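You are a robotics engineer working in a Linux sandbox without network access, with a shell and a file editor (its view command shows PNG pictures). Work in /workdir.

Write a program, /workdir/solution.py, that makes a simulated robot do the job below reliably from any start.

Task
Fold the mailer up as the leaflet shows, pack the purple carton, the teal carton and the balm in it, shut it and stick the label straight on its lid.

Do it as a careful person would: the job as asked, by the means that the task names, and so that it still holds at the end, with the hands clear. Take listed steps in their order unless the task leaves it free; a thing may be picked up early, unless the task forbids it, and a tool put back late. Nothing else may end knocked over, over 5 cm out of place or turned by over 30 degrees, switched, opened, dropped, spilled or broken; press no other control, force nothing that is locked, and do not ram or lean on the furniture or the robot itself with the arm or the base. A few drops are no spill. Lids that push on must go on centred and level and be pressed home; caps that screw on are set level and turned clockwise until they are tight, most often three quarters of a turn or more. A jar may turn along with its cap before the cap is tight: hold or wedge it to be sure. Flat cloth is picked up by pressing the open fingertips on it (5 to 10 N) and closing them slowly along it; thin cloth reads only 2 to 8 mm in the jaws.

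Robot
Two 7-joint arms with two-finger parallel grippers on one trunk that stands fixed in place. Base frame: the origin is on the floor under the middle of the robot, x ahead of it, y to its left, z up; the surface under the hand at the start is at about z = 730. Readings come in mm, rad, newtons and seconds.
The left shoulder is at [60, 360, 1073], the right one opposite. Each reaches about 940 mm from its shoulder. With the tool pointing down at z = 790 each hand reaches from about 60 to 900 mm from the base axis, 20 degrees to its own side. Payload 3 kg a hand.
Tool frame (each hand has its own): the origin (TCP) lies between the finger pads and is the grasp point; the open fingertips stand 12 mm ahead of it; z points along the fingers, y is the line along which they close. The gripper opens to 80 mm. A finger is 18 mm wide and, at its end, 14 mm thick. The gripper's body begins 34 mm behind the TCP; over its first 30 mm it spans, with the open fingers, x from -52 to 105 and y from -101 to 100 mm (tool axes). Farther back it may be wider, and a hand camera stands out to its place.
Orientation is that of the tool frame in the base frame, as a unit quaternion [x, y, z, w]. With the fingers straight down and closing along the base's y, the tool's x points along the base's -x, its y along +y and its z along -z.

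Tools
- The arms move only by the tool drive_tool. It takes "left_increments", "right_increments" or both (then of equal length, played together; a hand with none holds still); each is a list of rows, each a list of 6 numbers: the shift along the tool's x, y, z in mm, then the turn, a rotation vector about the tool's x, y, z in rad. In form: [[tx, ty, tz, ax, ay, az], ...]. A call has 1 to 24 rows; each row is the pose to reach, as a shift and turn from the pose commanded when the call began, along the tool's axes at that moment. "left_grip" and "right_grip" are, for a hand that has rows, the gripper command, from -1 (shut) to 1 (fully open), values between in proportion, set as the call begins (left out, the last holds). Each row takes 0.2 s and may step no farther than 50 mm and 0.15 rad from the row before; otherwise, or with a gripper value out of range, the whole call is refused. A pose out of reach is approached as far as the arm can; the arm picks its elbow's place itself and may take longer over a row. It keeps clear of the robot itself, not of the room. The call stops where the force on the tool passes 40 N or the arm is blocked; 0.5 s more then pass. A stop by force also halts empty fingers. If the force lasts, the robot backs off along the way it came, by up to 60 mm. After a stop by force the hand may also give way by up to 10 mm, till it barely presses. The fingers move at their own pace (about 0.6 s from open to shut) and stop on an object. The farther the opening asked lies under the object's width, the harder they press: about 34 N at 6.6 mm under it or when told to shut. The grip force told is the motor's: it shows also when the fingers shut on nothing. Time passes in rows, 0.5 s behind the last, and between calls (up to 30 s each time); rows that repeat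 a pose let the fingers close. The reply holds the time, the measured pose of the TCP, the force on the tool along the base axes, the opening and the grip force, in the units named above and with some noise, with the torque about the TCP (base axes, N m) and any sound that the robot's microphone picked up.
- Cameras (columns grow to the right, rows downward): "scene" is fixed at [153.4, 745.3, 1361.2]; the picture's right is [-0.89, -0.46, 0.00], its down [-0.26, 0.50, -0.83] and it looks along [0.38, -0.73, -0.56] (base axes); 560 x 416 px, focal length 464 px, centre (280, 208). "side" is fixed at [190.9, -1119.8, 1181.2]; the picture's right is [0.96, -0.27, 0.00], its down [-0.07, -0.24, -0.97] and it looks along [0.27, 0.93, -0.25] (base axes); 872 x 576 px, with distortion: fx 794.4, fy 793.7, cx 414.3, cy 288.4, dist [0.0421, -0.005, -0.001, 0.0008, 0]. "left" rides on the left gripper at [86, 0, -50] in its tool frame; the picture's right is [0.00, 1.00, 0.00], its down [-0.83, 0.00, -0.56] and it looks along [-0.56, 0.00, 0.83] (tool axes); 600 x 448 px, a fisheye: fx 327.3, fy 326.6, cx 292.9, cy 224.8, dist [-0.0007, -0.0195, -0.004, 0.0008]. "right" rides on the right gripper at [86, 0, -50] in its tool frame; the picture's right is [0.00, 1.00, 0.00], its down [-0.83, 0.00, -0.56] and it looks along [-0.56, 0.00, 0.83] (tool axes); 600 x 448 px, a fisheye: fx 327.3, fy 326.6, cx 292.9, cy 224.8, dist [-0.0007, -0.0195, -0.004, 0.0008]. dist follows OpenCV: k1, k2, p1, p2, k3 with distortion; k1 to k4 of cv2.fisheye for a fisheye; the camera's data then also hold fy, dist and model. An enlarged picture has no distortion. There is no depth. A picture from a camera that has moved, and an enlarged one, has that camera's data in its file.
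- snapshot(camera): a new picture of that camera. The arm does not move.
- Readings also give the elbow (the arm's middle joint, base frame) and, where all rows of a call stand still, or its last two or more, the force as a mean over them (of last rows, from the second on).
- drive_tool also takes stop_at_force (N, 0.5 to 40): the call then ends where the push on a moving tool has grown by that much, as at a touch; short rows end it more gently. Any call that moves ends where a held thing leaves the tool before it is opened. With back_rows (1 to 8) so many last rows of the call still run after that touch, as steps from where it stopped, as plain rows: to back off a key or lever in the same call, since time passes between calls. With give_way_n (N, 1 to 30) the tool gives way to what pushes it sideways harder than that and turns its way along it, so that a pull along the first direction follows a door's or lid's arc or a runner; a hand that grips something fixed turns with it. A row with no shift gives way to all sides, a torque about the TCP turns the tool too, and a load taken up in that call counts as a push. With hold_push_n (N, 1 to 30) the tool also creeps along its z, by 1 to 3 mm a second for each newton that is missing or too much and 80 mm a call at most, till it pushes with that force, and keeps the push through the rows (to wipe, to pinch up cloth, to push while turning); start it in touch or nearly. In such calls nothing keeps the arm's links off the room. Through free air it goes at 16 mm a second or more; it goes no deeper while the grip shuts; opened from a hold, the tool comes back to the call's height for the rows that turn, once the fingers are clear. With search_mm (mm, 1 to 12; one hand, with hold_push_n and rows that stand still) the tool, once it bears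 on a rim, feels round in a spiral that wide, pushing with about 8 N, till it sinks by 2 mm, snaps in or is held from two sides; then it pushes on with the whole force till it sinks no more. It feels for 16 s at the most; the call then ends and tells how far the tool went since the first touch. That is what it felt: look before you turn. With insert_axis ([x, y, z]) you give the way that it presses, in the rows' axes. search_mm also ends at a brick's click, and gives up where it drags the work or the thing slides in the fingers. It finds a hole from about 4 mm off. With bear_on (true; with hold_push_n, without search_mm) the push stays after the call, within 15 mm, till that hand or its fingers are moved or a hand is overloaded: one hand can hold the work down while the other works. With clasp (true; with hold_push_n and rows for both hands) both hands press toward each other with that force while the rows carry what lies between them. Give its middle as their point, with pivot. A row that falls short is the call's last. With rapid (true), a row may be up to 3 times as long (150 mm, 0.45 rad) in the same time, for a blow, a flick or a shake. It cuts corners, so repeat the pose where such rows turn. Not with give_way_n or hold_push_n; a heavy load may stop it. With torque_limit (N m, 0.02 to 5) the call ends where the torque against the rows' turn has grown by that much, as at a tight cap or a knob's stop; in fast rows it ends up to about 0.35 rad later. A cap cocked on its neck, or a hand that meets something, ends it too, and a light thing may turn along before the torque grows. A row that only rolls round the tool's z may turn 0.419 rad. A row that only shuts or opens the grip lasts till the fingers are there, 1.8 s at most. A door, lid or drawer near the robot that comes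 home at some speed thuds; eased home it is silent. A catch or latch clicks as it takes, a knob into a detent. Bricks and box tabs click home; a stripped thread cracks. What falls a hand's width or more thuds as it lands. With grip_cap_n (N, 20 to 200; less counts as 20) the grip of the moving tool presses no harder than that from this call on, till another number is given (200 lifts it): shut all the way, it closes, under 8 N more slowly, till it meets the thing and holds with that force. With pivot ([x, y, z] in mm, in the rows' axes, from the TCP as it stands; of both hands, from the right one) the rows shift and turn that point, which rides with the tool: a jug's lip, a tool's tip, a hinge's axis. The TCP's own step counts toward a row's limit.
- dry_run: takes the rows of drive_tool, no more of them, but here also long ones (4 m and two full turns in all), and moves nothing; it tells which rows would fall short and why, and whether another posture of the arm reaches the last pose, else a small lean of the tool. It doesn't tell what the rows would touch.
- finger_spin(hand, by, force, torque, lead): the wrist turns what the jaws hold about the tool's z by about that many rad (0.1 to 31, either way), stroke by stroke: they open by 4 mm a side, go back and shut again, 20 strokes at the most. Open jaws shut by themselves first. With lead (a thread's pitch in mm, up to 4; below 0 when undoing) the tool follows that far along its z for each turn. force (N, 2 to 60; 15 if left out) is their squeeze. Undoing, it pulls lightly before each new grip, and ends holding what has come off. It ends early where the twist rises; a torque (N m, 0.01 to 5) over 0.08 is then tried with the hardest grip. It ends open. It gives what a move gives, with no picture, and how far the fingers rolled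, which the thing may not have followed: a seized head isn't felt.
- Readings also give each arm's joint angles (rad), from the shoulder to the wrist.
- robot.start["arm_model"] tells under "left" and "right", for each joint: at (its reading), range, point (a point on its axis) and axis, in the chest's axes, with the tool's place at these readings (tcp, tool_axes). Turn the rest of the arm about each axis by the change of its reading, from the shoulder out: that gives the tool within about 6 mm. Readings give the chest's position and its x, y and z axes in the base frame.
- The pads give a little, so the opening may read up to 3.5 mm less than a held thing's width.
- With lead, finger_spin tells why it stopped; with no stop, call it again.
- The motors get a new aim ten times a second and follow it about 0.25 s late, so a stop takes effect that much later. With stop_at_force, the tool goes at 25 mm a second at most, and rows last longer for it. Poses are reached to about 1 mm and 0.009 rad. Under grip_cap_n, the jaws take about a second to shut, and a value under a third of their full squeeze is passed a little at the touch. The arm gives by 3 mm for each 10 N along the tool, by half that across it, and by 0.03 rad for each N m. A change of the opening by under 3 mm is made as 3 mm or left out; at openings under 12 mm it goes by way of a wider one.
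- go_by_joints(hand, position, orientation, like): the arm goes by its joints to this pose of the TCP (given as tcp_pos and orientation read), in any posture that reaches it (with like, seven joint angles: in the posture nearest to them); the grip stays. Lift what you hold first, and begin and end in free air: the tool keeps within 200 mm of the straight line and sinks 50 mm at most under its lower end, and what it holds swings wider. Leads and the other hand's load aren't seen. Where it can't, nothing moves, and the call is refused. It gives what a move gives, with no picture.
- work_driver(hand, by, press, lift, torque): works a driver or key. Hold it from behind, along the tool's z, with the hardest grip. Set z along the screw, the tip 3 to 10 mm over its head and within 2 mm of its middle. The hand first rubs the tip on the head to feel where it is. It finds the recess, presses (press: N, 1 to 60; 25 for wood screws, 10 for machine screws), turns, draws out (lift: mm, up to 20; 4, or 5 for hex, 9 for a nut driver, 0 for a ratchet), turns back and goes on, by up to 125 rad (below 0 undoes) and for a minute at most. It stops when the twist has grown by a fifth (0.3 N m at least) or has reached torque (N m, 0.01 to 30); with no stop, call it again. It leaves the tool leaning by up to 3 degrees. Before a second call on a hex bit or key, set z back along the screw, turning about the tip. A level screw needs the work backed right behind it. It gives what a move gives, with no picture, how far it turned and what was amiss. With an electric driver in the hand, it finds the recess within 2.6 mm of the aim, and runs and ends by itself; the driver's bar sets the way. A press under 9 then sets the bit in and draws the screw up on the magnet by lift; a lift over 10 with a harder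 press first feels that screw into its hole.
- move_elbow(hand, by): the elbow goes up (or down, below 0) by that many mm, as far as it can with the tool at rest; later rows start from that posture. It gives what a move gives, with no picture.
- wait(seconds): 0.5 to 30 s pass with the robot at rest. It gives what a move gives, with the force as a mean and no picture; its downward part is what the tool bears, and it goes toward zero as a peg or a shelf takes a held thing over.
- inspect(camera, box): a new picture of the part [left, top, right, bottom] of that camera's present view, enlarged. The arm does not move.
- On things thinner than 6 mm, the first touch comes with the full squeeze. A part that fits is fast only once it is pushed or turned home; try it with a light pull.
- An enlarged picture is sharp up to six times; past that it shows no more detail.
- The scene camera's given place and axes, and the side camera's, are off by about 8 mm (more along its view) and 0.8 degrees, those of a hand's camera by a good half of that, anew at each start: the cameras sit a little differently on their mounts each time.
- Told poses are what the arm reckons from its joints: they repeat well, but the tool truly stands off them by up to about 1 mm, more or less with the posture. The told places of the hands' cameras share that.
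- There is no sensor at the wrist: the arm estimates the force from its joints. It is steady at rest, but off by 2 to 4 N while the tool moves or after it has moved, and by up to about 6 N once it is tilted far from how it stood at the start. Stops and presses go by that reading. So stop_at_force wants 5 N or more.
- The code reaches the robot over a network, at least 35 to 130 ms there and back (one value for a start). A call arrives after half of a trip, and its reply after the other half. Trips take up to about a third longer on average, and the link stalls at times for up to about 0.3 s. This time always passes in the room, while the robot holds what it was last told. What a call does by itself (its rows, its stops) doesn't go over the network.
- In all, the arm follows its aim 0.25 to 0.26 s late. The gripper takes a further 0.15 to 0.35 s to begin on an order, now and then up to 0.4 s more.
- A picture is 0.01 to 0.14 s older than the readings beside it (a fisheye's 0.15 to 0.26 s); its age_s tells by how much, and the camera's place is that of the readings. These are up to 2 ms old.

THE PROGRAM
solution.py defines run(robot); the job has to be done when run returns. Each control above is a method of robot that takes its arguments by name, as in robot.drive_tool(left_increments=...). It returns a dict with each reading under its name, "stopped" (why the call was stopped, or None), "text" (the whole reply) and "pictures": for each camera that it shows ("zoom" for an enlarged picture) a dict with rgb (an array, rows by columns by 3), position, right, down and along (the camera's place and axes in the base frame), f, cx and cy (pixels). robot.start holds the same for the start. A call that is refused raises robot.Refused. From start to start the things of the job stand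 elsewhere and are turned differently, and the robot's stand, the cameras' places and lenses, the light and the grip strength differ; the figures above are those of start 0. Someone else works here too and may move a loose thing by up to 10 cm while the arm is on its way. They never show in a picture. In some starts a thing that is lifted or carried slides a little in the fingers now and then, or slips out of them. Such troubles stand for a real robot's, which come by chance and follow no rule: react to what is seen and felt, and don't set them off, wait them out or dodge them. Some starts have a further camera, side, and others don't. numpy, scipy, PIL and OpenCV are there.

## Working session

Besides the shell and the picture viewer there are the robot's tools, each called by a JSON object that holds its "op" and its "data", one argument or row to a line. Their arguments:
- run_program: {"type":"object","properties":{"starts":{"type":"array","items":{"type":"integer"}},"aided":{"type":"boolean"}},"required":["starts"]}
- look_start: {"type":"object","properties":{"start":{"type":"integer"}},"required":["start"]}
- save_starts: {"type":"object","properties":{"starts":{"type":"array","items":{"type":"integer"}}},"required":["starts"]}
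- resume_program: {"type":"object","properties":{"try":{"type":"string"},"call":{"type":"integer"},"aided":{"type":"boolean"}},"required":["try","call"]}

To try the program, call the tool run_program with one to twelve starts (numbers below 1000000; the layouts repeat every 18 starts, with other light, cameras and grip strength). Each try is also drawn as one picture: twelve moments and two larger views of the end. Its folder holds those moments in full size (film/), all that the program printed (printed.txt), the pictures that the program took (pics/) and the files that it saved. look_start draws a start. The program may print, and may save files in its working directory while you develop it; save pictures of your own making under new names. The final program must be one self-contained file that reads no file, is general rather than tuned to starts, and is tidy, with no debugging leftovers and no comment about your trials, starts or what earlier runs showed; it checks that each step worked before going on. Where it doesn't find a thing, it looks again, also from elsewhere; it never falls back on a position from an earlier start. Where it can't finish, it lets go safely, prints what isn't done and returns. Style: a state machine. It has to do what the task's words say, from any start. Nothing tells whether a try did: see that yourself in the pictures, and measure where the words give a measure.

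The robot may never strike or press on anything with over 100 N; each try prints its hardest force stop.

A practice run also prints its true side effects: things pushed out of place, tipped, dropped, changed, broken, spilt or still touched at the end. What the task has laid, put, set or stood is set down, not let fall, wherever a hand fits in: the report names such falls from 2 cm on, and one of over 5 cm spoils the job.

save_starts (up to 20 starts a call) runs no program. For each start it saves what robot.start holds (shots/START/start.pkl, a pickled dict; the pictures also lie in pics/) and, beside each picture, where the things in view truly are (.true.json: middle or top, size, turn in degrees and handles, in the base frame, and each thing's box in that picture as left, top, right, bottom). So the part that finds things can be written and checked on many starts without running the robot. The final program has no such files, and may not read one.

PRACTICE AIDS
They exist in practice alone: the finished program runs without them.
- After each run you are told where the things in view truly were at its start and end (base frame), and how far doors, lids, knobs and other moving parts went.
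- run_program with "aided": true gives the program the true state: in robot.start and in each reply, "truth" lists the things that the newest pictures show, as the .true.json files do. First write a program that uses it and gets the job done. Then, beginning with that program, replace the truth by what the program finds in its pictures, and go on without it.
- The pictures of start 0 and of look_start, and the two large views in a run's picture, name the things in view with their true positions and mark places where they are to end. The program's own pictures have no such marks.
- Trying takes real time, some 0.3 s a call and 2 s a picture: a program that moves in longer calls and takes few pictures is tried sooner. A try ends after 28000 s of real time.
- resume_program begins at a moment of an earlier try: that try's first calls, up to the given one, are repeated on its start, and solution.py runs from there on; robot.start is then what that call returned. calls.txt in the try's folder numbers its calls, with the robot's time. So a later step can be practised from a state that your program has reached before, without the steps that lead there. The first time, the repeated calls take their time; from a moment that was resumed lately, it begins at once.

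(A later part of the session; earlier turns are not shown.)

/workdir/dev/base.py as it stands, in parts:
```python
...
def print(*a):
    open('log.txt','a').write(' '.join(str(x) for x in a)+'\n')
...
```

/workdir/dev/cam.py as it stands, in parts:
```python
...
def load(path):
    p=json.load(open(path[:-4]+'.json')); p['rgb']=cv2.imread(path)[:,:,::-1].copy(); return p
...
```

View /workdir/start0/pics/000_scene.png

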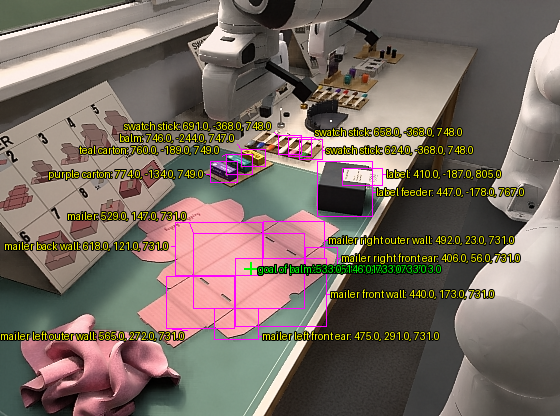

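View /workdir/v/tops.png

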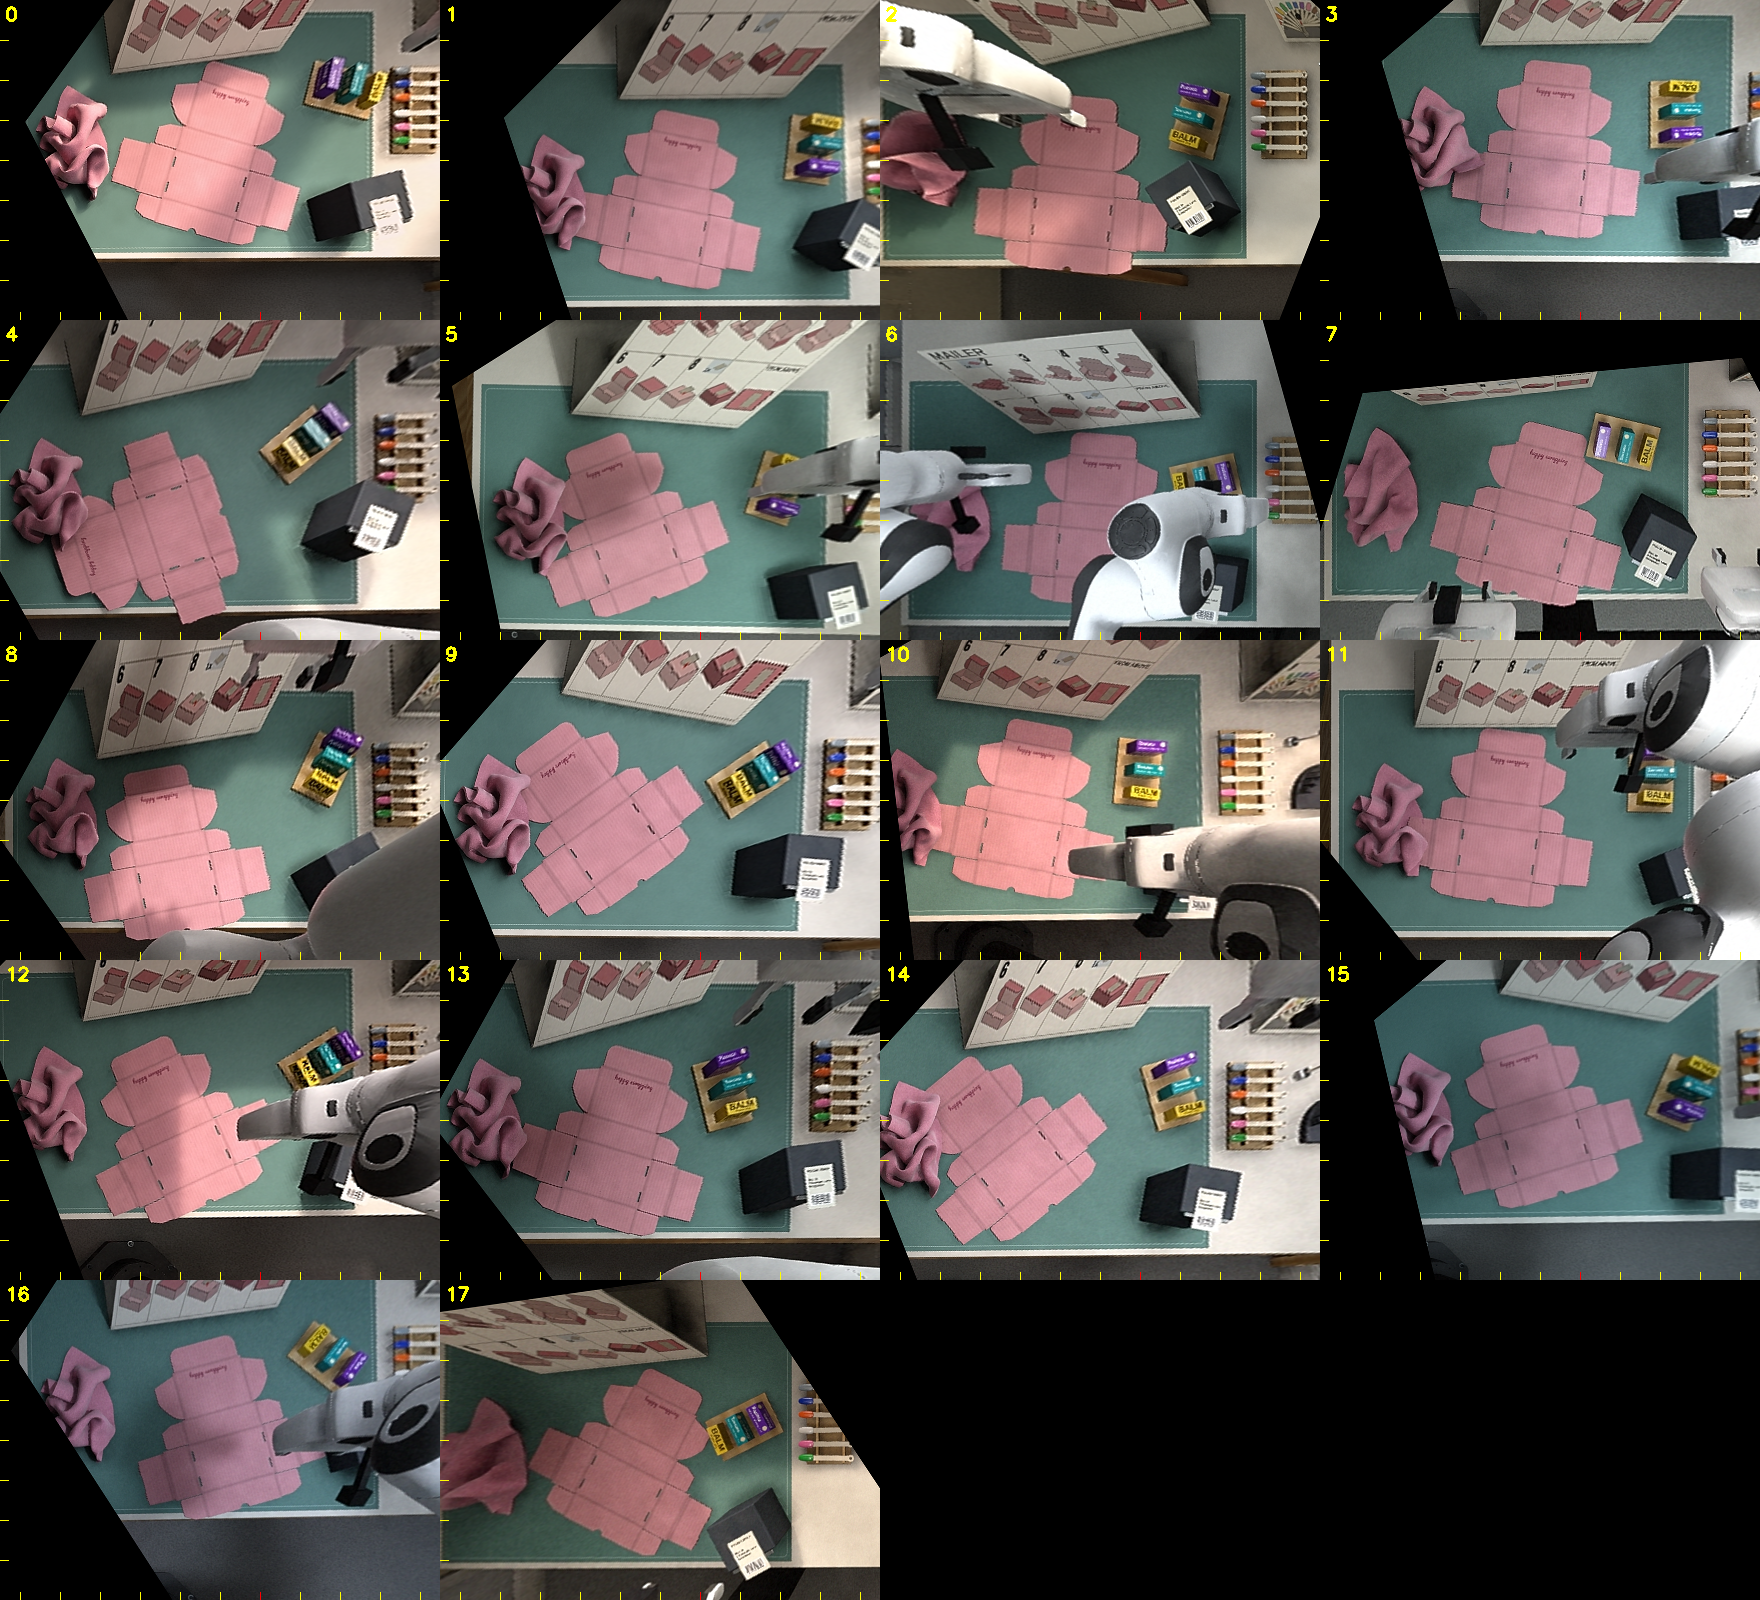

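```bash
cd /workdir; cat start0/pics/000_scene.json; ls shots/0 shots/0/pics; python3 -c "
import json
d=json.load(open('shots/0/pics/000_scene.true.json'))
for t in d['things']: print(t)
"; cat runs/027_start0/log.txt; ls v
```

```text
{"position": [153.4, 745.3, 1361.2], "right": [-0.8876, -0.4606, 0.0], "down": [-0.2589, 0.4989, -0.8271], "along": [0.381, -0.7341, -0.5621], "f": 463.6, "cx": 280.0, "cy": 208.0, "age_s": 0.09}shots/0:
pics
start.pkl

shots/0/pics:
000_left.json
000_left.png
000_left.true.json
000_right.json
000_right.png
000_right.true.json
000_scene.json
000_scene.png
000_scene.true.json
000_side.json
000_side.png
000_side.true.json
{'name': 'mailer', 'centre': [529.0, 147.0, 731.0], 'size': [196.0, 123.0, 3.0], 'yaw': -106.0, 'tilt': 0, 'foot_top_z': [730.0, 733.0], 'box': [193, 233, 304, 308]}
{'name': 'purple carton', 'centre': [774.0, -134.0, 749.0], 'size': [74.0, 27.0, 27.0], 'yaw': -12.0, 'tilt': 0, 'foot_top_z': [736.0, 763.0], 'box': [210, 161, 237, 182]}
{'name': 'mailer inside', 'top': [533.0, 146.0, 733.0], 'size': [152.0, 96.0], 'yaw': -106.0}
{'name': 'teal carton', 'centre': [760.0, -189.0, 749.0], 'size': [74.0, 27.0, 27.0], 'yaw': -15.0, 'tilt': 0, 'foot_top_z': [736.0, 763.0], 'box': [226, 154, 252, 174]}
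{'name': 'balm', 'centre': [746.0, -244.0, 747.0], 'size': [70.0, 26.0, 22.0], 'yaw': -18.0, 'tilt': 0, 'foot_top_z': [736.0, 758.0], 'box': [241, 149, 265, 166]}
{'name': 'label', 'centre': [410.0, -187.0, 805.0], 'size': [60.0, 90.0, 0.0], 'yaw': -76.0, 'tilt': 0, 'foot_top_z': [804.0, 806.0], 'box': [342, 168, 382, 185]}
{'name': 'label feeder', 'centre': [447.0, -178.0, 767.0], 'size': [120.0, 118.0, 75.0], 'yaw': -76.0, 'tilt': 0, 'foot_top_z': [730.0, 805.0], 'box': [317, 161, 372, 216]}
{'name': 'swatch stick', 'centre': [624.0, -368.0, 748.0], 'size': [136.0, 17.0, 5.0], 'yaw': 89.0, 'tilt': 0, 'foot_top_z': [745.0, 750.0], 'box': [299, 139, 322, 159]}
{'name': 'swatch stick', 'centre': [658.0, -368.0, 748.0], 'size': [136.0, 17.0, 5.0], 'yaw': 90.0, 'tilt': 0, 'foot_top_z': [745.0, 750.0], 'box': [288, 137, 311, 156]}
{'name': 'mailer front wall', 'centre': [440.0, 173.0, 731.0], 'moves': 'turns', 'axis': [0.28, 0.96, 0.0], 'pivot': [470.0, 165.0, 731.0], 'now': 0.0, 'shut_open': [90.0, 0.0], 'box': [235, 258, 326, 326]}
{'name': 'swatch stick', 'centre': [691.0, -368.0, 748.0], 'size': [136.0, 17.0, 5.0], 'yaw': 91.0, 'tilt': 0, 'foot_top_z': [745.0, 750.0], 'box': [278, 135, 301, 154]}
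{'name': 'mailer back wall', 'centre': [618.0, 121.0, 731.0], 'moves': 'turns', 'axis': [-0.28, -0.96, 0.0], 'pivot': [588.0, 130.0, 731.0], 'now': -0.0, 'shut_open': [90.0, 0.0], 'box': [175, 222, 262, 275]}
{'name': 'mailer left outer wall', 'centre': [565.0, 272.0, 731.0], 'moves': 'turns', 'axis': [0.96, -0.28, 0.0], 'pivot': [556.0, 242.0, 731.0], 'now': 0.0, 'shut_open': [90.0, 0.0], 'box': [166, 276, 234, 328]}
{'name': 'mailer right outer wall', 'centre': [492.0, 23.0, 731.0], 'moves': 'turns', 'axis': [-0.96, 0.28, 0.0], 'pivot': [501.0, 53.0, 731.0], 'now': 0.0, 'shut_open': [90.0, 0.0], 'box': [263, 221, 324, 258]}
{'name': 'mailer left front ear', 'centre': [475.0, 291.0, 731.0], 'handles': [[485.0, 311.0, 731.0]], 'moves': 'turns', 'axis': [0.96, -0.28, 0.0], 'pivot': [465.0, 265.0, 731.0], 'now': -0.0, 'shut_open': [90.0, 0.0], 'box': [214, 308, 258, 339]}
{'name': 'mailer right front ear', 'centre': [406.0, 56.0, 731.0], 'handles': [[404.0, 33.0, 731.0]], 'moves': 'turns', 'axis': [-0.96, 0.28, 0.0], 'pivot': [412.0, 83.0, 731.0], 'now': -0.0, 'shut_open': [90.0, 0.0], 'box': [305, 247, 337, 272]}
[16] dragged:  | M 1,20,1 -90.0 t0 | L [ -6 151  15] d[-0.7 2.1 -3.9] F[-1 -4 11] w40 | R [   7 -107   15] d[-0.4 0.4 -4.4] F[-1 -5 12] w40
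[449.0 162.0 730.0] -90.0
--- drag done at t=17.3
[23] in:  | M 0,0,2 -90.0 t0 | L [198 111  15] d[0.1 -5.9 -0.1] F[-1 11  3] w62 | R [ 199 -109   16] d[-1.1 4.0 -0.9] F[  0 -10   2] w61
[25] s1: LLW=27 RLW=29 | M 0,-1,2 -90.0 t0 | L [198 105  39] d[-0.1 -5.9 -0.4] F[-2 12  4] w62 | R [ 199 -103   41] d[-1.2 3.9 -2.1] F[  2 -10   4] w61 !HANDS body/body 10
[27] s1 off: LLW=9 RLW=9 | M 0,-1,2 -90.0 t0 | L [198 119  61] d[0.4 -0.1 1.4] F[0 3 1] w60 | R [ 197 -117   63] d[0.9 -1.7 -0.4] F[-1  0  0] w60
[30] in: LLW=9 RLW=9 | M 1,0,2 -90.0 t0 | L [ 85 122  15] d[0.1 -4.0 -0.2] F[-2 10  4] w61 | R [  86 -121   15] d[-0.8 3.0 -0.7] F[ 0 -8  1] w61
[32] s1: LBE=28 LLW=9 RBE=30 RLW=9 | M 1,0,2 -90.0 t0 | L [ 85 115  42] d[-0.1 -3.6 -0.3] F[-1 10  4] w61 | R [  86 -114   44] d[-0.7 2.5 -2.2] F[-1 -9  4] w61
[34] s1 off: LBE=10 LLW=9 RBE=10 RLW=9 | M 0,0,2 -90.0 t0 | L [ 84 130  62] d[0.8 -0.2 0.7] F[-1  1  0] w60 | R [  85 -129   64] d[0.0 -0.7 -0.6] F[0 1 0] w60
--- raise done at t=34.5
[38] ready: LBE=10 LLW=9 RBE=10 RLW=9 | M 0,0,2 -90.0 t0 | L [198 156  12] d[0.5 0.0 0.9] F[-1  1  0] w0 | R [ 199 -155   13] d[-0.8 -0.8 0.0] F[ 1  0 -1] w0
[41] 90: LBE=10 LLW=90 RBE=10 RLW=91 | M -1,0,2 -90.0 t0 | L [198  97  55] d[0.5 0.2 0.4] F[0 3 2] w0 | R [197 -96  55] d[0.6 -1.3 0.2] F[ 1 -1  0] w0 !L:finger/left lid wing 4, R:finger/right lid wing 4
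[43] 170: LBE=10 LLW=172 RBE=10 RLW=172 | M 0,0,2 -90.0 t0 | L [198  58  20] d[-0.1 -0.0 -1.0] F[-4  1  5] w0 | R [198 -57  21] d[-0.2 -1.1 -1.8] F[ 0 -1  2] w0
[54] held: LBE=10 LLW=172 RBE=10 RLW=172 | M 0,0,2 -90.0 t0 | L [198  58  20] d[-0.2 0.1 -1.0] F[-4  2  5] w0 | R [198 -57  21] d[-0.2 -1.1 -1.7] F[0 1 3] w0
[56] rel: LBE=10 LLW=103 RBE=10 RLW=103 | M 0,0,2 -90.0 t0 | L [197 104  54] d[0.7 0.2 0.4] F[1 0 1] w0 | R [ 198 -104   56] d[0.5 -0.8 -0.6] F[0 0 1] w0
  TEXT stopped in row 6 (right hand): the force on the tool passed its limit at 40 N (the readings are from after the stop); the commanded pose is now the measured one
[58] ready: LBE=10 LLW=103 RBE=10 RLW=103 | M 0,0,2 -90.0 t0 | L [ 84 167  12] d[0.0 0.0 0.0] F[0 0 2] w0 | R [  85 -167   13] d[0.0 0.0 0.0] F[ 0 -1  0] w0
[62] 90: LBE=89 LLW=103 RBE=90 RLW=103 | M -2,0,2 -90.0 t0 | L [ 84 106  57] d[-0.5 -0.6 0.5] F[-1  1  1] w0 | R [  83 -105   57] d[0.1 -0.5 0.5] F[ 0 -1  0] w0 !L:finger/left back ear -0, R:finger/right back ear -0
[64] 170: LBE=172 LLW=103 RBE=172 RLW=103 | M -1,1,2 -90.0 t0 | L [84 65 21] d[-0.7 -0.8 -1.5] F[-3  1  6] w0 | R [ 84 -64  22] d[0.0 0.6 -2.3] F[ 0 -1  7] w0
[66] rel: LBE=89 LLW=103 RBE=89 RLW=103 | M -2,1,2 -90.0 t0 | L [ 84 113  57] d[-0.3 -0.5 -0.1] F[-1  3 -1] w0 | R [  84 -113   56] d[-0.0 0.7 0.3] F[0 0 0] w0 !L:finger/left back ear 4
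--- crease done at t=66.4
[73] hold: LBE=88 LLW=103 RBE=89 RLW=103 | M 0,0,1 -90.0 t0 | L [82 45 15] d[-2.2 0.3 -5.9] F[-4  3 15] w80 | R [-160  -50  -28] d[-0.0 0.3 0.3] F[0 1 1] w0 !R:body/table -19, R:box/table -35, R:finger/table -31
[75] under: LBE=88 LLW=103 RBE=89 | M 0,0,1 -90.0 t0 | L [82 45 15] d[-2.2 0.3 -5.9] F[-3  3 15] w80 | R [-128  -51   -9] d[0.2 0.6 0.1] F[ 1 -2  0] w0 !R:body/table -0, R:box/table -17, R:finger/table -13, R:finger/front wall -1
[77] a=46: BW=4 FW=30 LBE=88 LLW=103 RBE=89 | M 3,0,6 -89.0 t4 | L [85 46 16] d[-4.4 -0.2 -6.9] F[ 4  3 16] w79 | R [-113  -50   35] d[3.0 0.5 1.0] F[-7 -2 -1] w0 !L:body/left lid wing -1
  TEXT right hand out of reach, approached as far as the arm can: row 9 (row 9: the arm would meet the other arm; short by 4.0 mm and 0.0 rad)
ABORT reach
a.png
b.png
c.png
tops.png
```

```bash
cd /workdir; for r in runs/0{05,06,07,08,09,10,11,12,13,14,15,16,17,18,19,20,21,22,23,24,25,26,28}*; do echo "== $r $(ls $r | tr '\n' ' ')"; cat $r/log.txt $r/printed.txt 2>/dev/null | grep -o -E '(FW|BW|LOW|ROW|front wall)[=: ]+-?[0-9.]+' | tr '\n' ' ' | cut -c1-300; echo; done
```

```text
== runs/005_start0 calls.txt film.png printed.txt solution.py 
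BW=-0 FW=0 LOW=0 ROW=0 BW=-0 FW=0 LOW=0 ROW=0 BW=-0 FW=0 LOW=0 ROW=0 BW=-0 FW=0 LOW=0 ROW=0 BW=-0 FW=0 LOW=0 ROW=0 BW=-0 FW=0 LOW=0 ROW=0 BW=-0 FW=0 LOW=0 ROW=0 BW=-0 FW=0 LOW=0 ROW=0 BW=-0 FW=0 LOW=0 ROW=0 BW=-0 FW=0 LOW=0 ROW=0 BW=0 FW=4 LOW=0 ROW=0 BW=-0 FW=1 LOW=0 ROW=0 BW=-0 FW=1 LOW=0 ROW=0 BW

== runs/006_start0 calls.txt film.png printed.txt solution.py 
BW=0 FW=0 LOW=0 ROW=0 BW=0 FW=0 LOW=0 ROW=0 BW=0 FW=0 LOW=0 ROW=0 BW=0 FW=0 LOW=0 ROW=0 BW=0 FW=0 LOW=0 ROW=0 BW=0 FW=-0 LOW=0 ROW=0 BW=0 FW=-0 LOW=0 ROW=0 BW=0 FW=1 LOW=0 ROW=0 BW=0 FW=1 LOW=0 ROW=0 BW=0 FW=1 LOW=0 ROW=0 BW=0 FW=1 LOW=0 ROW=0 BW=0 FW=1 LOW=0 ROW=0 BW=0 FW=1 LOW=0 ROW=0 BW=0 FW=1 LO

== runs/007_start0 calls.txt film.png log.txt printed.txt solution.py 
FW=1.0 FW=2.2 FW=4.0 BW=0.9 FW=4.5 BW=1.7 FW=5.2 BW=2.7 FW=5.9 LOW=0.5 ROW=0.5 BW=3.9 FW=6.8 LOW=0.7 ROW=0.7 BW=4.8 FW=8.3 LOW=0.9 ROW=0.9 BW=5.7 FW=10.2 LOW=1.1 ROW=1.1 ROW=0.4 ROW=0.4 ROW=0.4 

== runs/008_start0 calls.txt film.png log.txt printed.txt solution.py 
FW=1.2 FW=4.7 FW=8.0 

== runs/009_start0 calls.txt film.png log.txt printed.txt solution.py 
FW=0.6 FW=1.4 FW=1.3 FW=1.3 FW=1.3 FW=1.3 FW=1.3 FW=1.3 FW=1.3 FW=1.3 FW=1.3 

== runs/010_start0 calls.txt film.png log.txt printed.txt solution.py 
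FW=0.4 FW=3.0 FW=6.7 FW=11.0 

== runs/011_start0 calls.txt film.png log.txt printed.txt solution.py 

== runs/012_start0 calls.txt film.png log.txt printed.txt solution.py 

== runs/013_start0 calls.txt film.png log.txt printed.txt solution.py 

== runs/014_start0 calls.txt film.png log.txt printed.txt solution.py 

== runs/015_start0 calls.txt film film.png log.txt pics printed.txt solution.py 

== runs/016_start0 calls.txt film film.png log.txt pics printed.txt solution.py 

== runs/017_start0 calls.txt film film.png log.txt pics printed.txt solution.py 
BW=0.6 BW=1.1 BW=1.9 

== runs/018_start0 calls.txt film film.png log.txt pics printed.txt solution.py 
BW=0.6 BW=1.1 BW=1.6 BW=2.1 BW=0.6 BW=1.1 BW=1.7 BW=1.9 BW=0.5 BW=1.2 BW=1.7 BW=2.3 BW=3.3 BW=4.6 BW=5.5 BW=7.2 BW=8.8 BW=0.6 BW=0.6 BW=1.0 BW=1.5 BW=2.1 BW=3.3 BW=4.5 BW=5.4 BW=7.1 BW=8.8 

== runs/019_start0 calls.txt film film.png log.txt pics printed.txt solution.py 
BW=4.1 BW=7.9 BW=10.2 BW=12.3 

== runs/020_start0 calls.txt film film.png log.txt pics printed.txt solution.py 

== runs/021_start0 calls.txt film film.png log.txt pics printed.txt solution.py 

== runs/022_start0 calls.txt film film.png log.txt pics printed.txt solution.py 

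== runs/023_start0 calls.txt film film.png log.txt pics printed.txt solution.py 

== runs/024_start0 calls.txt film film.png log.txt pics printed.txt solution.py 

== runs/025_start0 calls.txt film film.png log.txt pics printed.txt solution.py 

== runs/026_start0 calls.txt film film.png log.txt pics printed.txt solution.py 
FW=-10 FW=-20 FW=-33 FW=-44 FW=-20 FW=-20 

== runs/028_start0 calls.txt film film.png log.txt printed.txt solution.py 
```

```bash
cd /workdir; for n in 007 008 010; do r=runs/${n}_start0; echo "== $r"; sed -n '/^def run/,$p' $r/solution.py | cut -c1-220; cut -c1-230 $r/log.txt | head -24; done; echo; sed -n '/^def go/,$p' runs/026_start0/solution.py | cut -c1-250; cut -c1-250 runs/026_start0/log.txt
```

```text
== runs/007_start0
def run(robot):
    b=Bot(robot); M=b.trueM()
    b.snap('left')
    Rh=Ry(30)@DOWN
    Rh=Ry(30)@Rz(180)@DOWN
    H=lambda z: M@tool(Rh,[0,0,12],[45,0,z])
    def P(tilt,w,ub,zb,v=30):
        R=Ry(-tilt)@Rz(-90)@DOWN
        return M@tool(R,[0,-w/2,12],[ub,v,zb])
    b.move(left=P(4,80,-200,160,100),right=M@tool(Rz(90)@DOWN,[0,0,0],[45,-150,250]))
    b.go('right',M@tool(Rz(175)@DOWN,[0,0,0],[45,-50,150]))
    b.go('right',H(15))
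    b.go('right',H(-3),step=5); b.say('hold')
    h='left'
    b.go(h,P(4,80,-131,30))
    b.settle(h,P(4,80,-131,8)); b.say('above')
    b.go(h,P(4,80,-131,0.3)); b.say('down')
    for u in (-124,-122,-121,-120):
        b.go(h,P(4,80,u,0.3),step=3); b.say('u%.1f'%u)
    def arc(a,pre=4): 
        L=62.5-pre
        return P(4,80,-61.5-L*cosd(a),0.3+62.5*sind(a))
    for a in (2,4,6,9,12,16,20,25,30):
        b.go(h,arc(a),step=2); b.say('a%d'%a,[h])
    b.zoom('side',[-60,35,30],300)
    b.go(h,arc(30,-12),step=5); b.say('release')
    b.go(h,T([0,0,80])@b.cmd[h]); b.say('up')
    b.note(robot.wait(seconds=10)); b.say('wait')
    b.zoom('side',[-60,35,30],300)
[9] hold:  | M -0,1,2 -106.0 t0 | L [-161.3 99.1 175.2] d[0.3 0.9 -0.4] F[-1.6 -0.8 1.8] w80.1 | R [51.3 0.9 17.9] d[-0.3 -0.9 -10.5] F[-6.2 -5.9 23.4] w79.8
[13] above:  | M 1,1,2 -106.0 t0 | L [-92.2 30.3 23.2] d[0.3 -0.3 -0.4] F[0.0 1.4 1.7] w80.1 | R [51.5 1.4 17.9] d[-0.5 -1.4 -10.5] F[-5.3 -4.2 22.2] w79.8
[14] down:  | M 1,1,2 -106.0 t0 | L [-92.0 30.5 15.9] d[0.0 -0.5 -0.8] F[0.6 0.5 0.8] w80.1 | R [51.5 1.4 17.9] d[-0.5 -1.4 -10.5] F[-5.9 -4.4 23.0] w79.8
[15] u-124.0:  | M 1,1,2 -106.0 t0 | L [-85.0 29.6 15.8] d[0.0 0.4 -0.7] F[-0.2 1.2 4.7] w80.1 | R [51.5 1.5 17.9] d[-0.5 -1.5 -10.5] F[-5.5 -4.4 22.4] w79.8
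[16] u-122.0:  | M 1,1,2 -106.0 t0 | L [-84.7 29.7 15.7] d[1.7 0.3 -0.6] F[-4.0 0.0 5.0] w80.1 | R [51.5 1.5 17.9] d[-0.5 -1.5 -10.5] F[-5.1 -4.3 22.3] w79.8
[17] u-121.0:  | M 1,1,2 -106.0 t0 | L [-84.5 29.7 15.6] d[2.5 0.3 -0.5] F[-5.6 1.9 3.7] w80.1 | R [51.6 1.5 17.9] d[-0.6 -1.5 -10.5] F[-5.1 -4.2 22.1] w79.8
[18] u-120.0:  | M 2,2,1 -106.0 t0 | L [-84.0 30.1 15.5] d[3.0 -0.1 -0.4] F[-5.8 1.3 3.8] w80.1 | R [52.6 1.8 18.1] d[-1.6 -1.8 -10.7] F[-5.0 -3.5 21.9] w79.8
[18] a2: FW=1.0 | M 2,2,1 -106.0 t0 | L [-83.5 30.1 16.8] d[2.6 -0.1 0.4] F[-5.3 1.9 2.2] w80.1
[19] a4: FW=2.2 | M 2,2,2 -106.0 t0 | L [-83.3 30.0 18.1] d[2.5 -0.0 1.3] F[-4.6 2.0 0.3] w80.1
[20] a6: FW=4.0 | M 2,2,2 -106.0 t0 | L [-83.3 30.3 20.9] d[2.7 -0.3 0.7] F[-4.4 1.3 -0.2] w80.1
[21] a9: BW=0.9 FW=4.5 | M 2,2,3 -107.0 t1 | L [-82.8 30.9 23.8] d[2.6 -0.9 1.0] F[-4.7 1.6 -0.6] w80.1
[22] a12: BW=1.7 FW=5.2 | M 3,2,3 -107.0 t2 | L [-82.0 30.6 26.7] d[2.3 -0.6 1.4] F[-6.2 2.2 0.2] w80.1
[24] a16: BW=2.7 FW=5.9 LOW=0.5 ROW=0.5 | M 3,2,4 -107.0 t3 | L [-81.3 30.6 31.1] d[2.6 -0.6 1.2] F[-6.4 2.2 -1.2] w80.1
[25] a20: BW=3.9 FW=6.8 LOW=0.7 ROW=0.7 | M 3,2,6 -106.0 t4 | L [-80.7 30.5 35.8] d[3.3 -0.5 0.6] F[-7.8 3.1 -0.4] w80.1
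[26] a25: BW=4.8 FW=8.3 LOW=0.9 ROW=0.9 | M 4,2,7 -107.0 t5 | L [-79.5 30.5 40.2] d[4.0 -0.5 1.3] F[-9.7 1.9 0.5] w80.1
[27] a30: BW=5.7 FW=10.2 LOW=1.1 ROW=1.1 | M 5,2,8 -107.0 t6 | L [-77.7 30.8 44.8] d[4.6 -0.8 1.5] F[-12.1 2.9 1.4] w80.1
[28] release: LFE=0.9 RFE=0.9 ROW=0.4 | M 4,2,2 -107.0 t0 | L [-87.0 29.8 47.2] d[0.0 0.2 -0.9] F[-1.5 2.3 1.4] w80.1 | R [55.1 2.2 18.1] d[-4.1 -2.2 -10.7] F[0.4 0.3 19.9] w79.8
[30] up: LFE=0.9 ROW=0.4 | M 4,2,2 -107.0 t0 | L [-85.6 29.3 126.8] d[-1.3 0.7 -0.5] F[-0.2 1.1 0.5] w80.1 | R [55.1 2.2 18.1] d[-4.1 -2.2 -10.7] F[-0.2 0.3 20.4] w79.8
[40] wait: LFE=0.9 ROW=0.4 | M 4,2,2 -107.0 t0 | L [-85.8 29.4 126.7] d[-1.1 0.6 -0.4] F[-0.6 1.2 0.5] w80.1 | R [55.0 2.3 18.1] d[-4.0 -2.3 -10.7] F[0.2 0.4 19.6] w79.8
== runs/008_start0
def run(robot):
    b=Bot(robot); M=b.trueM()
    b.snap('left')
    Rh=Rx(25)@Rz(90)@DOWN
    H=lambda z: M@tool(Rh,[9,0,12],[5,-50,z])
    def P(tilt,w,ub,zb,v=25,pitch=20):
        R=Ry(-tilt)@Rx(-pitch)@Rz(-90)@DOWN
        return M@tool(R,[9,-w/2,12],[ub,v+9,zb])
    b.move(left=P(4,80,-131,60),right=H(60))
    b.go('right',H(10))
    b.go('right',H(-7),step=5); b.say('hold')
    h='left'
    b.settle(h,P(4,80,-131,8)); b.say('above')
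    b.go(h,P(4,80,-131,0.0)); b.say('down')
    b.go(h,P(4,80,-120,0.0),step=3); b.say('u')
    def arc(a,pre=4.5): 
        L=62.5-pre
        return P(4,80,-61.5-L*cosd(a),0.0+62.5*sind(a))
    for a in (3,6,10,15,20,25,30,40,50):
        b.go(h,arc(a),step=2); b.say('a%d'%a,[h])
    b.zoom('side',[-60,35,30],300)
    b.go(h,T(M[:3,:3]@[-45,0,-5])@b.cmd[h],step=5); b.say('release')
    b.go(h,T([0,0,80])@b.cmd[h]); b.say('up')
    b.note(robot.wait(seconds=10)); b.say('wait')
    b.note(robot.wait(seconds=30)); b.say('wait')
    b.zoom('side',[-60,35,30],300)
[6] hold:  | M -0,1,1 -106.0 t0 | L [-92.7 28.7 77.2] d[0.6 1.0 -0.1] F[-1.9 0.7 1.2] w80.1 | R [5.0 -46.6 17.8] d[-0.0 -0.3 -10.1] F[-4.7 -7.6 21.6] w80.1
[8] above:  | M -0,1,1 -106.0 t0 | L [-91.7 30.0 25.5] d[-0.4 -0.3 -0.4] F[-2.5 -0.4 1.0] w80.1 | R [5.1 -46.5 17.8] d[-0.1 -0.4 -10.1] F[-4.2 -7.0 21.4] w80.1
[9] down:  | M -0,1,1 -106.0 t0 | L [-92.3 30.1 17.9] d[0.2 -0.5 -0.8] F[-2.3 1.7 1.3] w80.1 | R [5.1 -46.5 17.8] d[-0.1 -0.4 -10.1] F[-4.6 -7.1 21.4] w80.1
[10] u:  | M 1,1,1 -106.0 t0 | L [-84.2 30.0 16.9] d[3.1 -0.4 0.2] F[-11.2 1.9 4.3] w80.1 | R [5.8 -46.2 17.8] d[-0.8 -0.7 -10.1] F[-2.5 -2.9 17.2] w80.1
[11] a3: FW=1.2 | M 3,1,1 -107.0 t0 | L [-82.3 30.7 18.9] d[1.8 -1.0 1.5] F[-7.3 3.2 -0.6] w80.1
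[12] a6: FW=4.7 | M 3,1,1 -107.0 t0 | L [-81.9 30.9 22.8] d[1.6 -1.3 0.8] F[-6.5 2.8 -1.7] w80.1
[14] a10: FW=8.0 | M 3,1,1 -107.0 t0 | L [-81.6 30.8 26.6] d[1.8 -1.2 1.4] F[-8.4 4.6 -0.7] w80.1
[15] a15:  | M 3,1,1 -107.0 t0 | L [-77.2 29.5 33.5] d[-1.4 0.2 -0.2] F[-0.8 1.7 0.0] w80.1
[16] a20:  | M 3,1,1 -107.0 t0 | L [-76.3 29.5 38.1] d[-0.8 0.1 0.4] F[-1.9 2.4 0.7] w80.1
[17] a25:  | M 3,1,1 -107.0 t0 | L [-74.9 29.9 43.5] d[-0.2 -0.3 0.0] F[-1.8 1.2 -0.1] w80.1
[18] a30:  | M 3,1,1 -107.0 t0 | L [-71.6 29.6 48.6] d[-1.2 0.0 -0.2] F[-2.3 1.0 -0.4] w80.1
[20] a40:  | M 3,1,1 -107.0 t0 | L [-65.9 29.4 57.0] d[-1.1 0.3 0.3] F[-2.9 1.8 -0.9] w80.1
[22] a50:  | M 3,1,1 -107.0 t0 | L [-59.1 29.8 65.0] d[-0.8 -0.1 -0.0] F[-1.9 0.9 -0.6] w80.1
[24] release:  | M 3,1,1 -107.0 t0 | L [-103.6 30.3 59.9] d[-1.3 -0.7 0.1] F[-1.4 0.8 0.3] w80.1 | R [7.4 -46.2 18.0] d[-2.4 -0.7 -10.3] F[-1.6 -3.5 19.3] w79.8
[26] up:  | M 3,1,1 -107.0 t0 | L [-102.1 29.7 140.4] d[-2.7 -0.0 -0.4] F[-2.1 0.8 0.1] w80.1 | R [7.4 -46.1 18.0] d[-2.4 -0.8 -10.3] F[-1.4 -3.8 19.0] w79.8
[37] wait:  | M 3,1,1 -107.0 t0 | L [-102.4 29.7 140.3] d[-2.5 -0.1 -0.3] F[-2.0 0.9 0.2] w80.1 | R [7.4 -46.1 18.0] d[-2.4 -0.8 -10.3] F[-1.5 -3.4 19.2] w79.8
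[67] wait:  | M 3,1,1 -107.0 t0 | L [-102.4 29.7 140.3] d[-2.5 -0.1 -0.3] F[-2.0 0.9 0.2] w80.1 | R [7.4 -45.9 18.0] d[-2.4 -1.0 -10.3] F[-1.6 -2.8 19.1] w79.8
== runs/010_start0
def run(robot):
    b=Bot(robot); M=b.trueM()
    b.snap('left')
    Rh=Rx(25)@Rz(90)@DOWN
    H=lambda z: M@tool(Rh,[9,0,12],[5,-42,z])
    def P(tilt,w,ub,zb,v=20,pitch=22):
        R=Ry(-tilt)@Rx(-pitch)@Rz(-90)@DOWN
        return M@tool(R,[9,-w/2,12],[ub,v+9,zb])
    b.move(left=P(3,80,-131,60),right=H(60))
    b.go('right',H(10))
    b.go('right',H(-11),step=3); b.say('hold')
    h='left'
    b.settle(h,P(3,80,-131,8)); b.say('above')
    b.go(h,P(3,80,-131,-1.0)); b.say('down')
    b.go(h,P(3,80,-113,-1.0),step=3); b.say('u')
    def arc(a,pre=11): 
        L=62.5-pre
        return P(3,80,-61.5-L*cosd(a),-1+L*sind(a)+min(a,10)*0.2)
    for a in (3,6,10,15,20,25,30,35,40,45,50):
        b.go(h,arc(a),step=2); b.say('a%d'%a,[h])
    b.snap('left')
    for d in (5,5,5,5,10,10,10):
        b.go(h,T(M[:3,:3]@[-d,0,-d*.5])@b.cmd[h],step=3); b.say('release',[h])
    b.go(h,T([0,0,80])@b.cmd[h]); b.say('up')
    b.note(robot.wait(seconds=10)); b.say('wait')
    b.note(robot.wait(seconds=30)); b.say('wait')
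    b.zoom('side',[-60,35,30],300)
[6] hold:  | M 0,0,1 -106.0 t0 | L [-92.2 24.8 76.8] d[0.4 0.3 -0.2] F[-1.7 0.4 1.4] w80.1 | R [4.7 -39.1 17.7] d[0.3 0.2 -14.0] F[-6.2 -10.0 29.4] w79.8
[9] above:  | M 0,0,1 -106.0 t0 | L [-91.2 25.2 24.8] d[-0.6 -0.1 -0.2] F[-2.4 1.1 0.1] w80.1 | R [4.8 -39.1 17.7] d[0.2 0.2 -14.0] F[-6.1 -9.6 28.7] w79.8
[10] down:  | M 0,0,1 -106.0 t0 | L [-91.2 25.1 17.2] d[-0.7 0.0 -1.6] F[-1.3 -0.1 6.9] w80.1 | R [4.8 -39.1 17.7] d[0.2 0.2 -14.0] F[-6.3 -9.3 29.1] w79.8
[12] u:  | M 6,1,1 -107.0 t0 | L [-78.3 27.7 16.1] d[4.5 -2.5 -0.5] F[-16.2 6.5 8.3] w80.1 | R [8.8 -38.7 17.9] d[-3.8 -0.2 -14.2] F[0.3 -7.2 26.5] w79.8
[12] a3: FW=0.4 | M 7,0,1 -107.0 t0 | L [-76.9 27.3 17.0] d[3.1 -2.1 1.9] F[-13.3 7.6 0.2] w80.1
[14] a6: FW=3.0 | M 7,0,1 -107.0 t0 | L [-76.8 27.4 20.0] d[3.3 -2.2 2.2] F[-11.5 6.3 0.7] w80.1
[15] a10: FW=6.7 | M 7,0,1 -107.0 t0 | L [-76.3 27.4 23.8] d[3.3 -2.3 2.7] F[-13.3 7.4 0.3] w80.1
[16] a15: FW=11.0 | M 8,0,1 -107.0 t0 | L [-75.2 27.6 28.8] d[3.2 -2.5 2.1] F[-13.6 6.9 -0.1] w80.1
  stopped: stopped in row 3 (right hand): the force on the tool passed its limit at 40 N (the readings are from after the stop); the commanded pose is now the measured one
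[17] a20:  | M 9,-1,1 -108.0 t0 | L [-74.2 27.8 32.3] d[0.0 0.0 0.0] F[-2.3 1.1 0.2] w80.1
[19] a25:  | M 9,-1,1 -108.0 t0 | L [-68.6 25.1 39.7] d[-0.4 0.1 -0.4] F[-2.9 1.4 -0.5] w80.1
[20] a30:  | M 9,-1,1 -108.0 t0 | L [-66.8 24.8 43.5] d[-0.1 0.3 -0.2] F[-2.4 1.3 -0.7] w80.1
[21] a35:  | M 9,-1,1 -108.0 t0 | L [-64.2 24.4 47.2] d[-0.3 0.7 -0.1] F[-2.4 0.4 -1.6] w80.1
[22] a40:  | M 9,-1,1 -108.0 t0 | L [-61.5 24.3 51.2] d[-0.3 0.9 -0.5] F[-1.9 0.5 -1.4] w80.1
[23] a45:  | M 9,-1,1 -108.0 t0 | L [-58.2 24.6 53.9] d[-0.5 0.5 0.1] F[-1.4 1.6 -1.9] w80.1
[25] a50:  | M 9,-1,1 -108.0 t0 | L [-54.7 25.0 57.2] d[-0.7 0.2 -0.2] F[-2.1 1.3 -0.8] w80.1
[26] release:  | M 9,-1,1 -108.0 t0 | L [-60.1 25.0 54.8] d[-0.3 0.2 -0.3] F[-1.6 0.4 0.5] w80.1
[27] release:  | M 9,-1,1 -108.0 t0 | L [-65.6 24.9 51.9] d[0.2 0.3 0.1] F[-2.6 2.5 0.6] w80.1
[28] release:  | M 9,-1,1 -108.0 t0 | L [-69.1 24.8 50.1] d[-1.3 0.3 -0.6] F[-2.4 1.7 -0.5] w80.1
[28] release:  | M 9,-1,1 -108.0 t0 | L [-75.1 24.7 47.4] d[-0.3 0.5 -0.4] F[-2.2 2.0 -0.7] w80.1
[30] release:  | M 9,-1,1 -108.0 t0 | L [-84.9 24.3 42.3] d[-0.5 0.8 -0.3] F[-1.2 -0.0 -0.6] w80.1
[31] release:  | M 9,-1,1 -108.0 t0 | L [-95.0 24.6 37.3] d[-0.5 0.6 -0.3] F[-0.8 1.2 -0.3] w80.1
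[33] release:  | M 9,-1,1 -108.0 t0 | L [-105.0 24.6 31.9] d[-0.5 0.5 0.1] F[-1.5 -0.0 0.0] w80.1
[34] up:  | M 9,-1,2 -108.0 t0 | L [-105.8 24.8 112.7] d[0.4 0.4 -0.7] F[-1.0 1.2 0.0] w80.1 | R [10.4 -39.1 18.0] d[-5.4 0.1 -14.3] F[1.0 -2.7 3.3] w79.8

[17] dragged:  | M -45,15,1 -89.0 t0 | L [-61 145  15] d[-1.7 0.8 -3.9] F[ 3  1 10] w40 | R [ -47 -114   15] d[-2.0 0.2 -4.4] F[ 3 -4  9] w40
[402.0 159.0 730.0] -89.0
[26] neg -10: FW=-10 | M -0,0,1 -89.0 t0 | L [29 50 15] d[-0.6 0.2 -5.2] F[ 1  2 13] w40 | R [-117  -75    8] d[-0.6 -0.3 -2.3] F[1 1 6] w0
[27] neg -20: FW=-20 | M -0,0,1 -89.0 t0 | L [29 50 15] d[-0.6 0.2 -5.2] F[ 1  2 13] w40 | R [-115  -75    0] d[-1.5 0.0 -3.9] F[ 3 -2  8] w0
[28] neg -30: FW=-33 | M -0,0,1 -89.0 t0 | L [29 50 15] d[-0.6 0.2 -5.2] F[ 1  2 14] w40 | R [-113  -74  -10] d[-0.7 -0.6 -3.0] F[1 1 8] w0 !R:finger/table -4
[30] neg -40: FW=-44 | M -0,0,1 -89.0 t0 | L [29 50 15] d[-0.6 0.2 -5.2] F[ 1  2 13] w40 | R [-109  -75  -18] d[-0.1 -0.1 -2.8] F[-1  1  7] w0 !R:finger/table -12
[32] rel: FW=-20 | M -0,0,1 -89.0 t0 | L [29 50 15] d[-0.7 0.1 -5.2] F[ 1  2 12] w40 | R [-116  -75   46] d[-0.2 0.2 -0.7] F[ 1  0 -1] w0
[34] up: FW=-20 | M -0,0,2 -89.0 t0 | L [ 31  50 115] d[-0.7 -0.1 0.4] F[0 0 0] w40 | R [-117  -75  115] d[0.8 -0.1 0.2] F[0 2 0] w0
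[40] in:  | M -0,0,2 -89.0 t0 | L [ 86 122  15] d[-0.6 -4.0 -0.1] F[-1 11  2] w62 | R [  86 -121   15] d[-0.6 3.0 -0.5] F[  0 -10   3] w61
[42] s1: LBE=28 RBE=27 | M -0,0,1 -89.0 t0 | L [ 86 116  42] d[-0.7 -3.4 -1.3] F[-1 10  4] w61 | R [  85 -116   41] d[-0.1 3.4 -0.6] F[ 0 -9  3] w61
[44] s1 off: LBE=10 RBE=10 | M -0,0,2 -89.0 t0 | L [ 86 128  15] d[-0.9 -0.1 -0.5] F[-2  1  4] w60 | R [  85 -127   15] d[-0.1 -0.9 -0.8] F[-1 -1  1] w60
[49] s2: LBE=57 RBE=56 | M -0,0,2 -89.0 t1 | L [ 85 101  63] d[0.3 -0.3 0.1] F[-1  2  0] w60 | R [ 85 -99  63] d[-0.3 -0.9 -0.4] F[-1 -1  1] w60
[51] s2 off: LBE=27 RBE=27 | M 0,1,2 -89.0 t0 | L [ 85 126  35] d[0.3 -0.5 0.9] F[-2  1  2] w60 | R [  85 -125   37] d[-0.0 -0.3 -0.3] F[-1  0 -1] w60
[56] ready: LBE=27 RBE=27 | M 0,1,2 -89.0 t0 | L [ 84 168  25] d[0.9 0.2 -0.5] F[1 0 1] w0 | R [  85 -167   25] d[0.1 -0.9 -1.2] F[-1  1  1] w0
[58] 90: LBE=90 RBE=90 | M -0,0,2 -89.0 t0 | L [ 85 105  56] d[0.2 0.3 0.6] F[0 1 0] w0 | R [  84 -105   56] d[0.6 -0.6 0.1] F[ 0 -2  1] w0 !L:finger/left back ear 1, R:finger/right back ear 2
[60] 170: LBE=172 RBE=172 | M 1,-0,2 -89.0 t0 | L [85 64 21] d[0.1 -0.2 -1.1] F[-1  2  3] w0 | R [ 85 -64  21] d[-0.0 -0.3 -1.5] F[-2 -4  3] w0
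[62] rel: LBE=89 RBE=88 | M 1,-0,2 -89.0 t0 | L [ 85 113  56] d[-0.2 -0.1 0.6] F[1 0 1] w0 | R [  86 -112   57] d[-0.6 -0.5 -0.5] F[0 0 0] w0
[64] up: LBE=88 RBE=88 | M 1,-0,2 -89.0 t0 | L [ 85 113 137] d[-0.5 0.2 0.2] F[-1  0  0] w0 | R [  85 -112  138] d[0.1 -1.1 -0.8] F[1 0 1] w0
```

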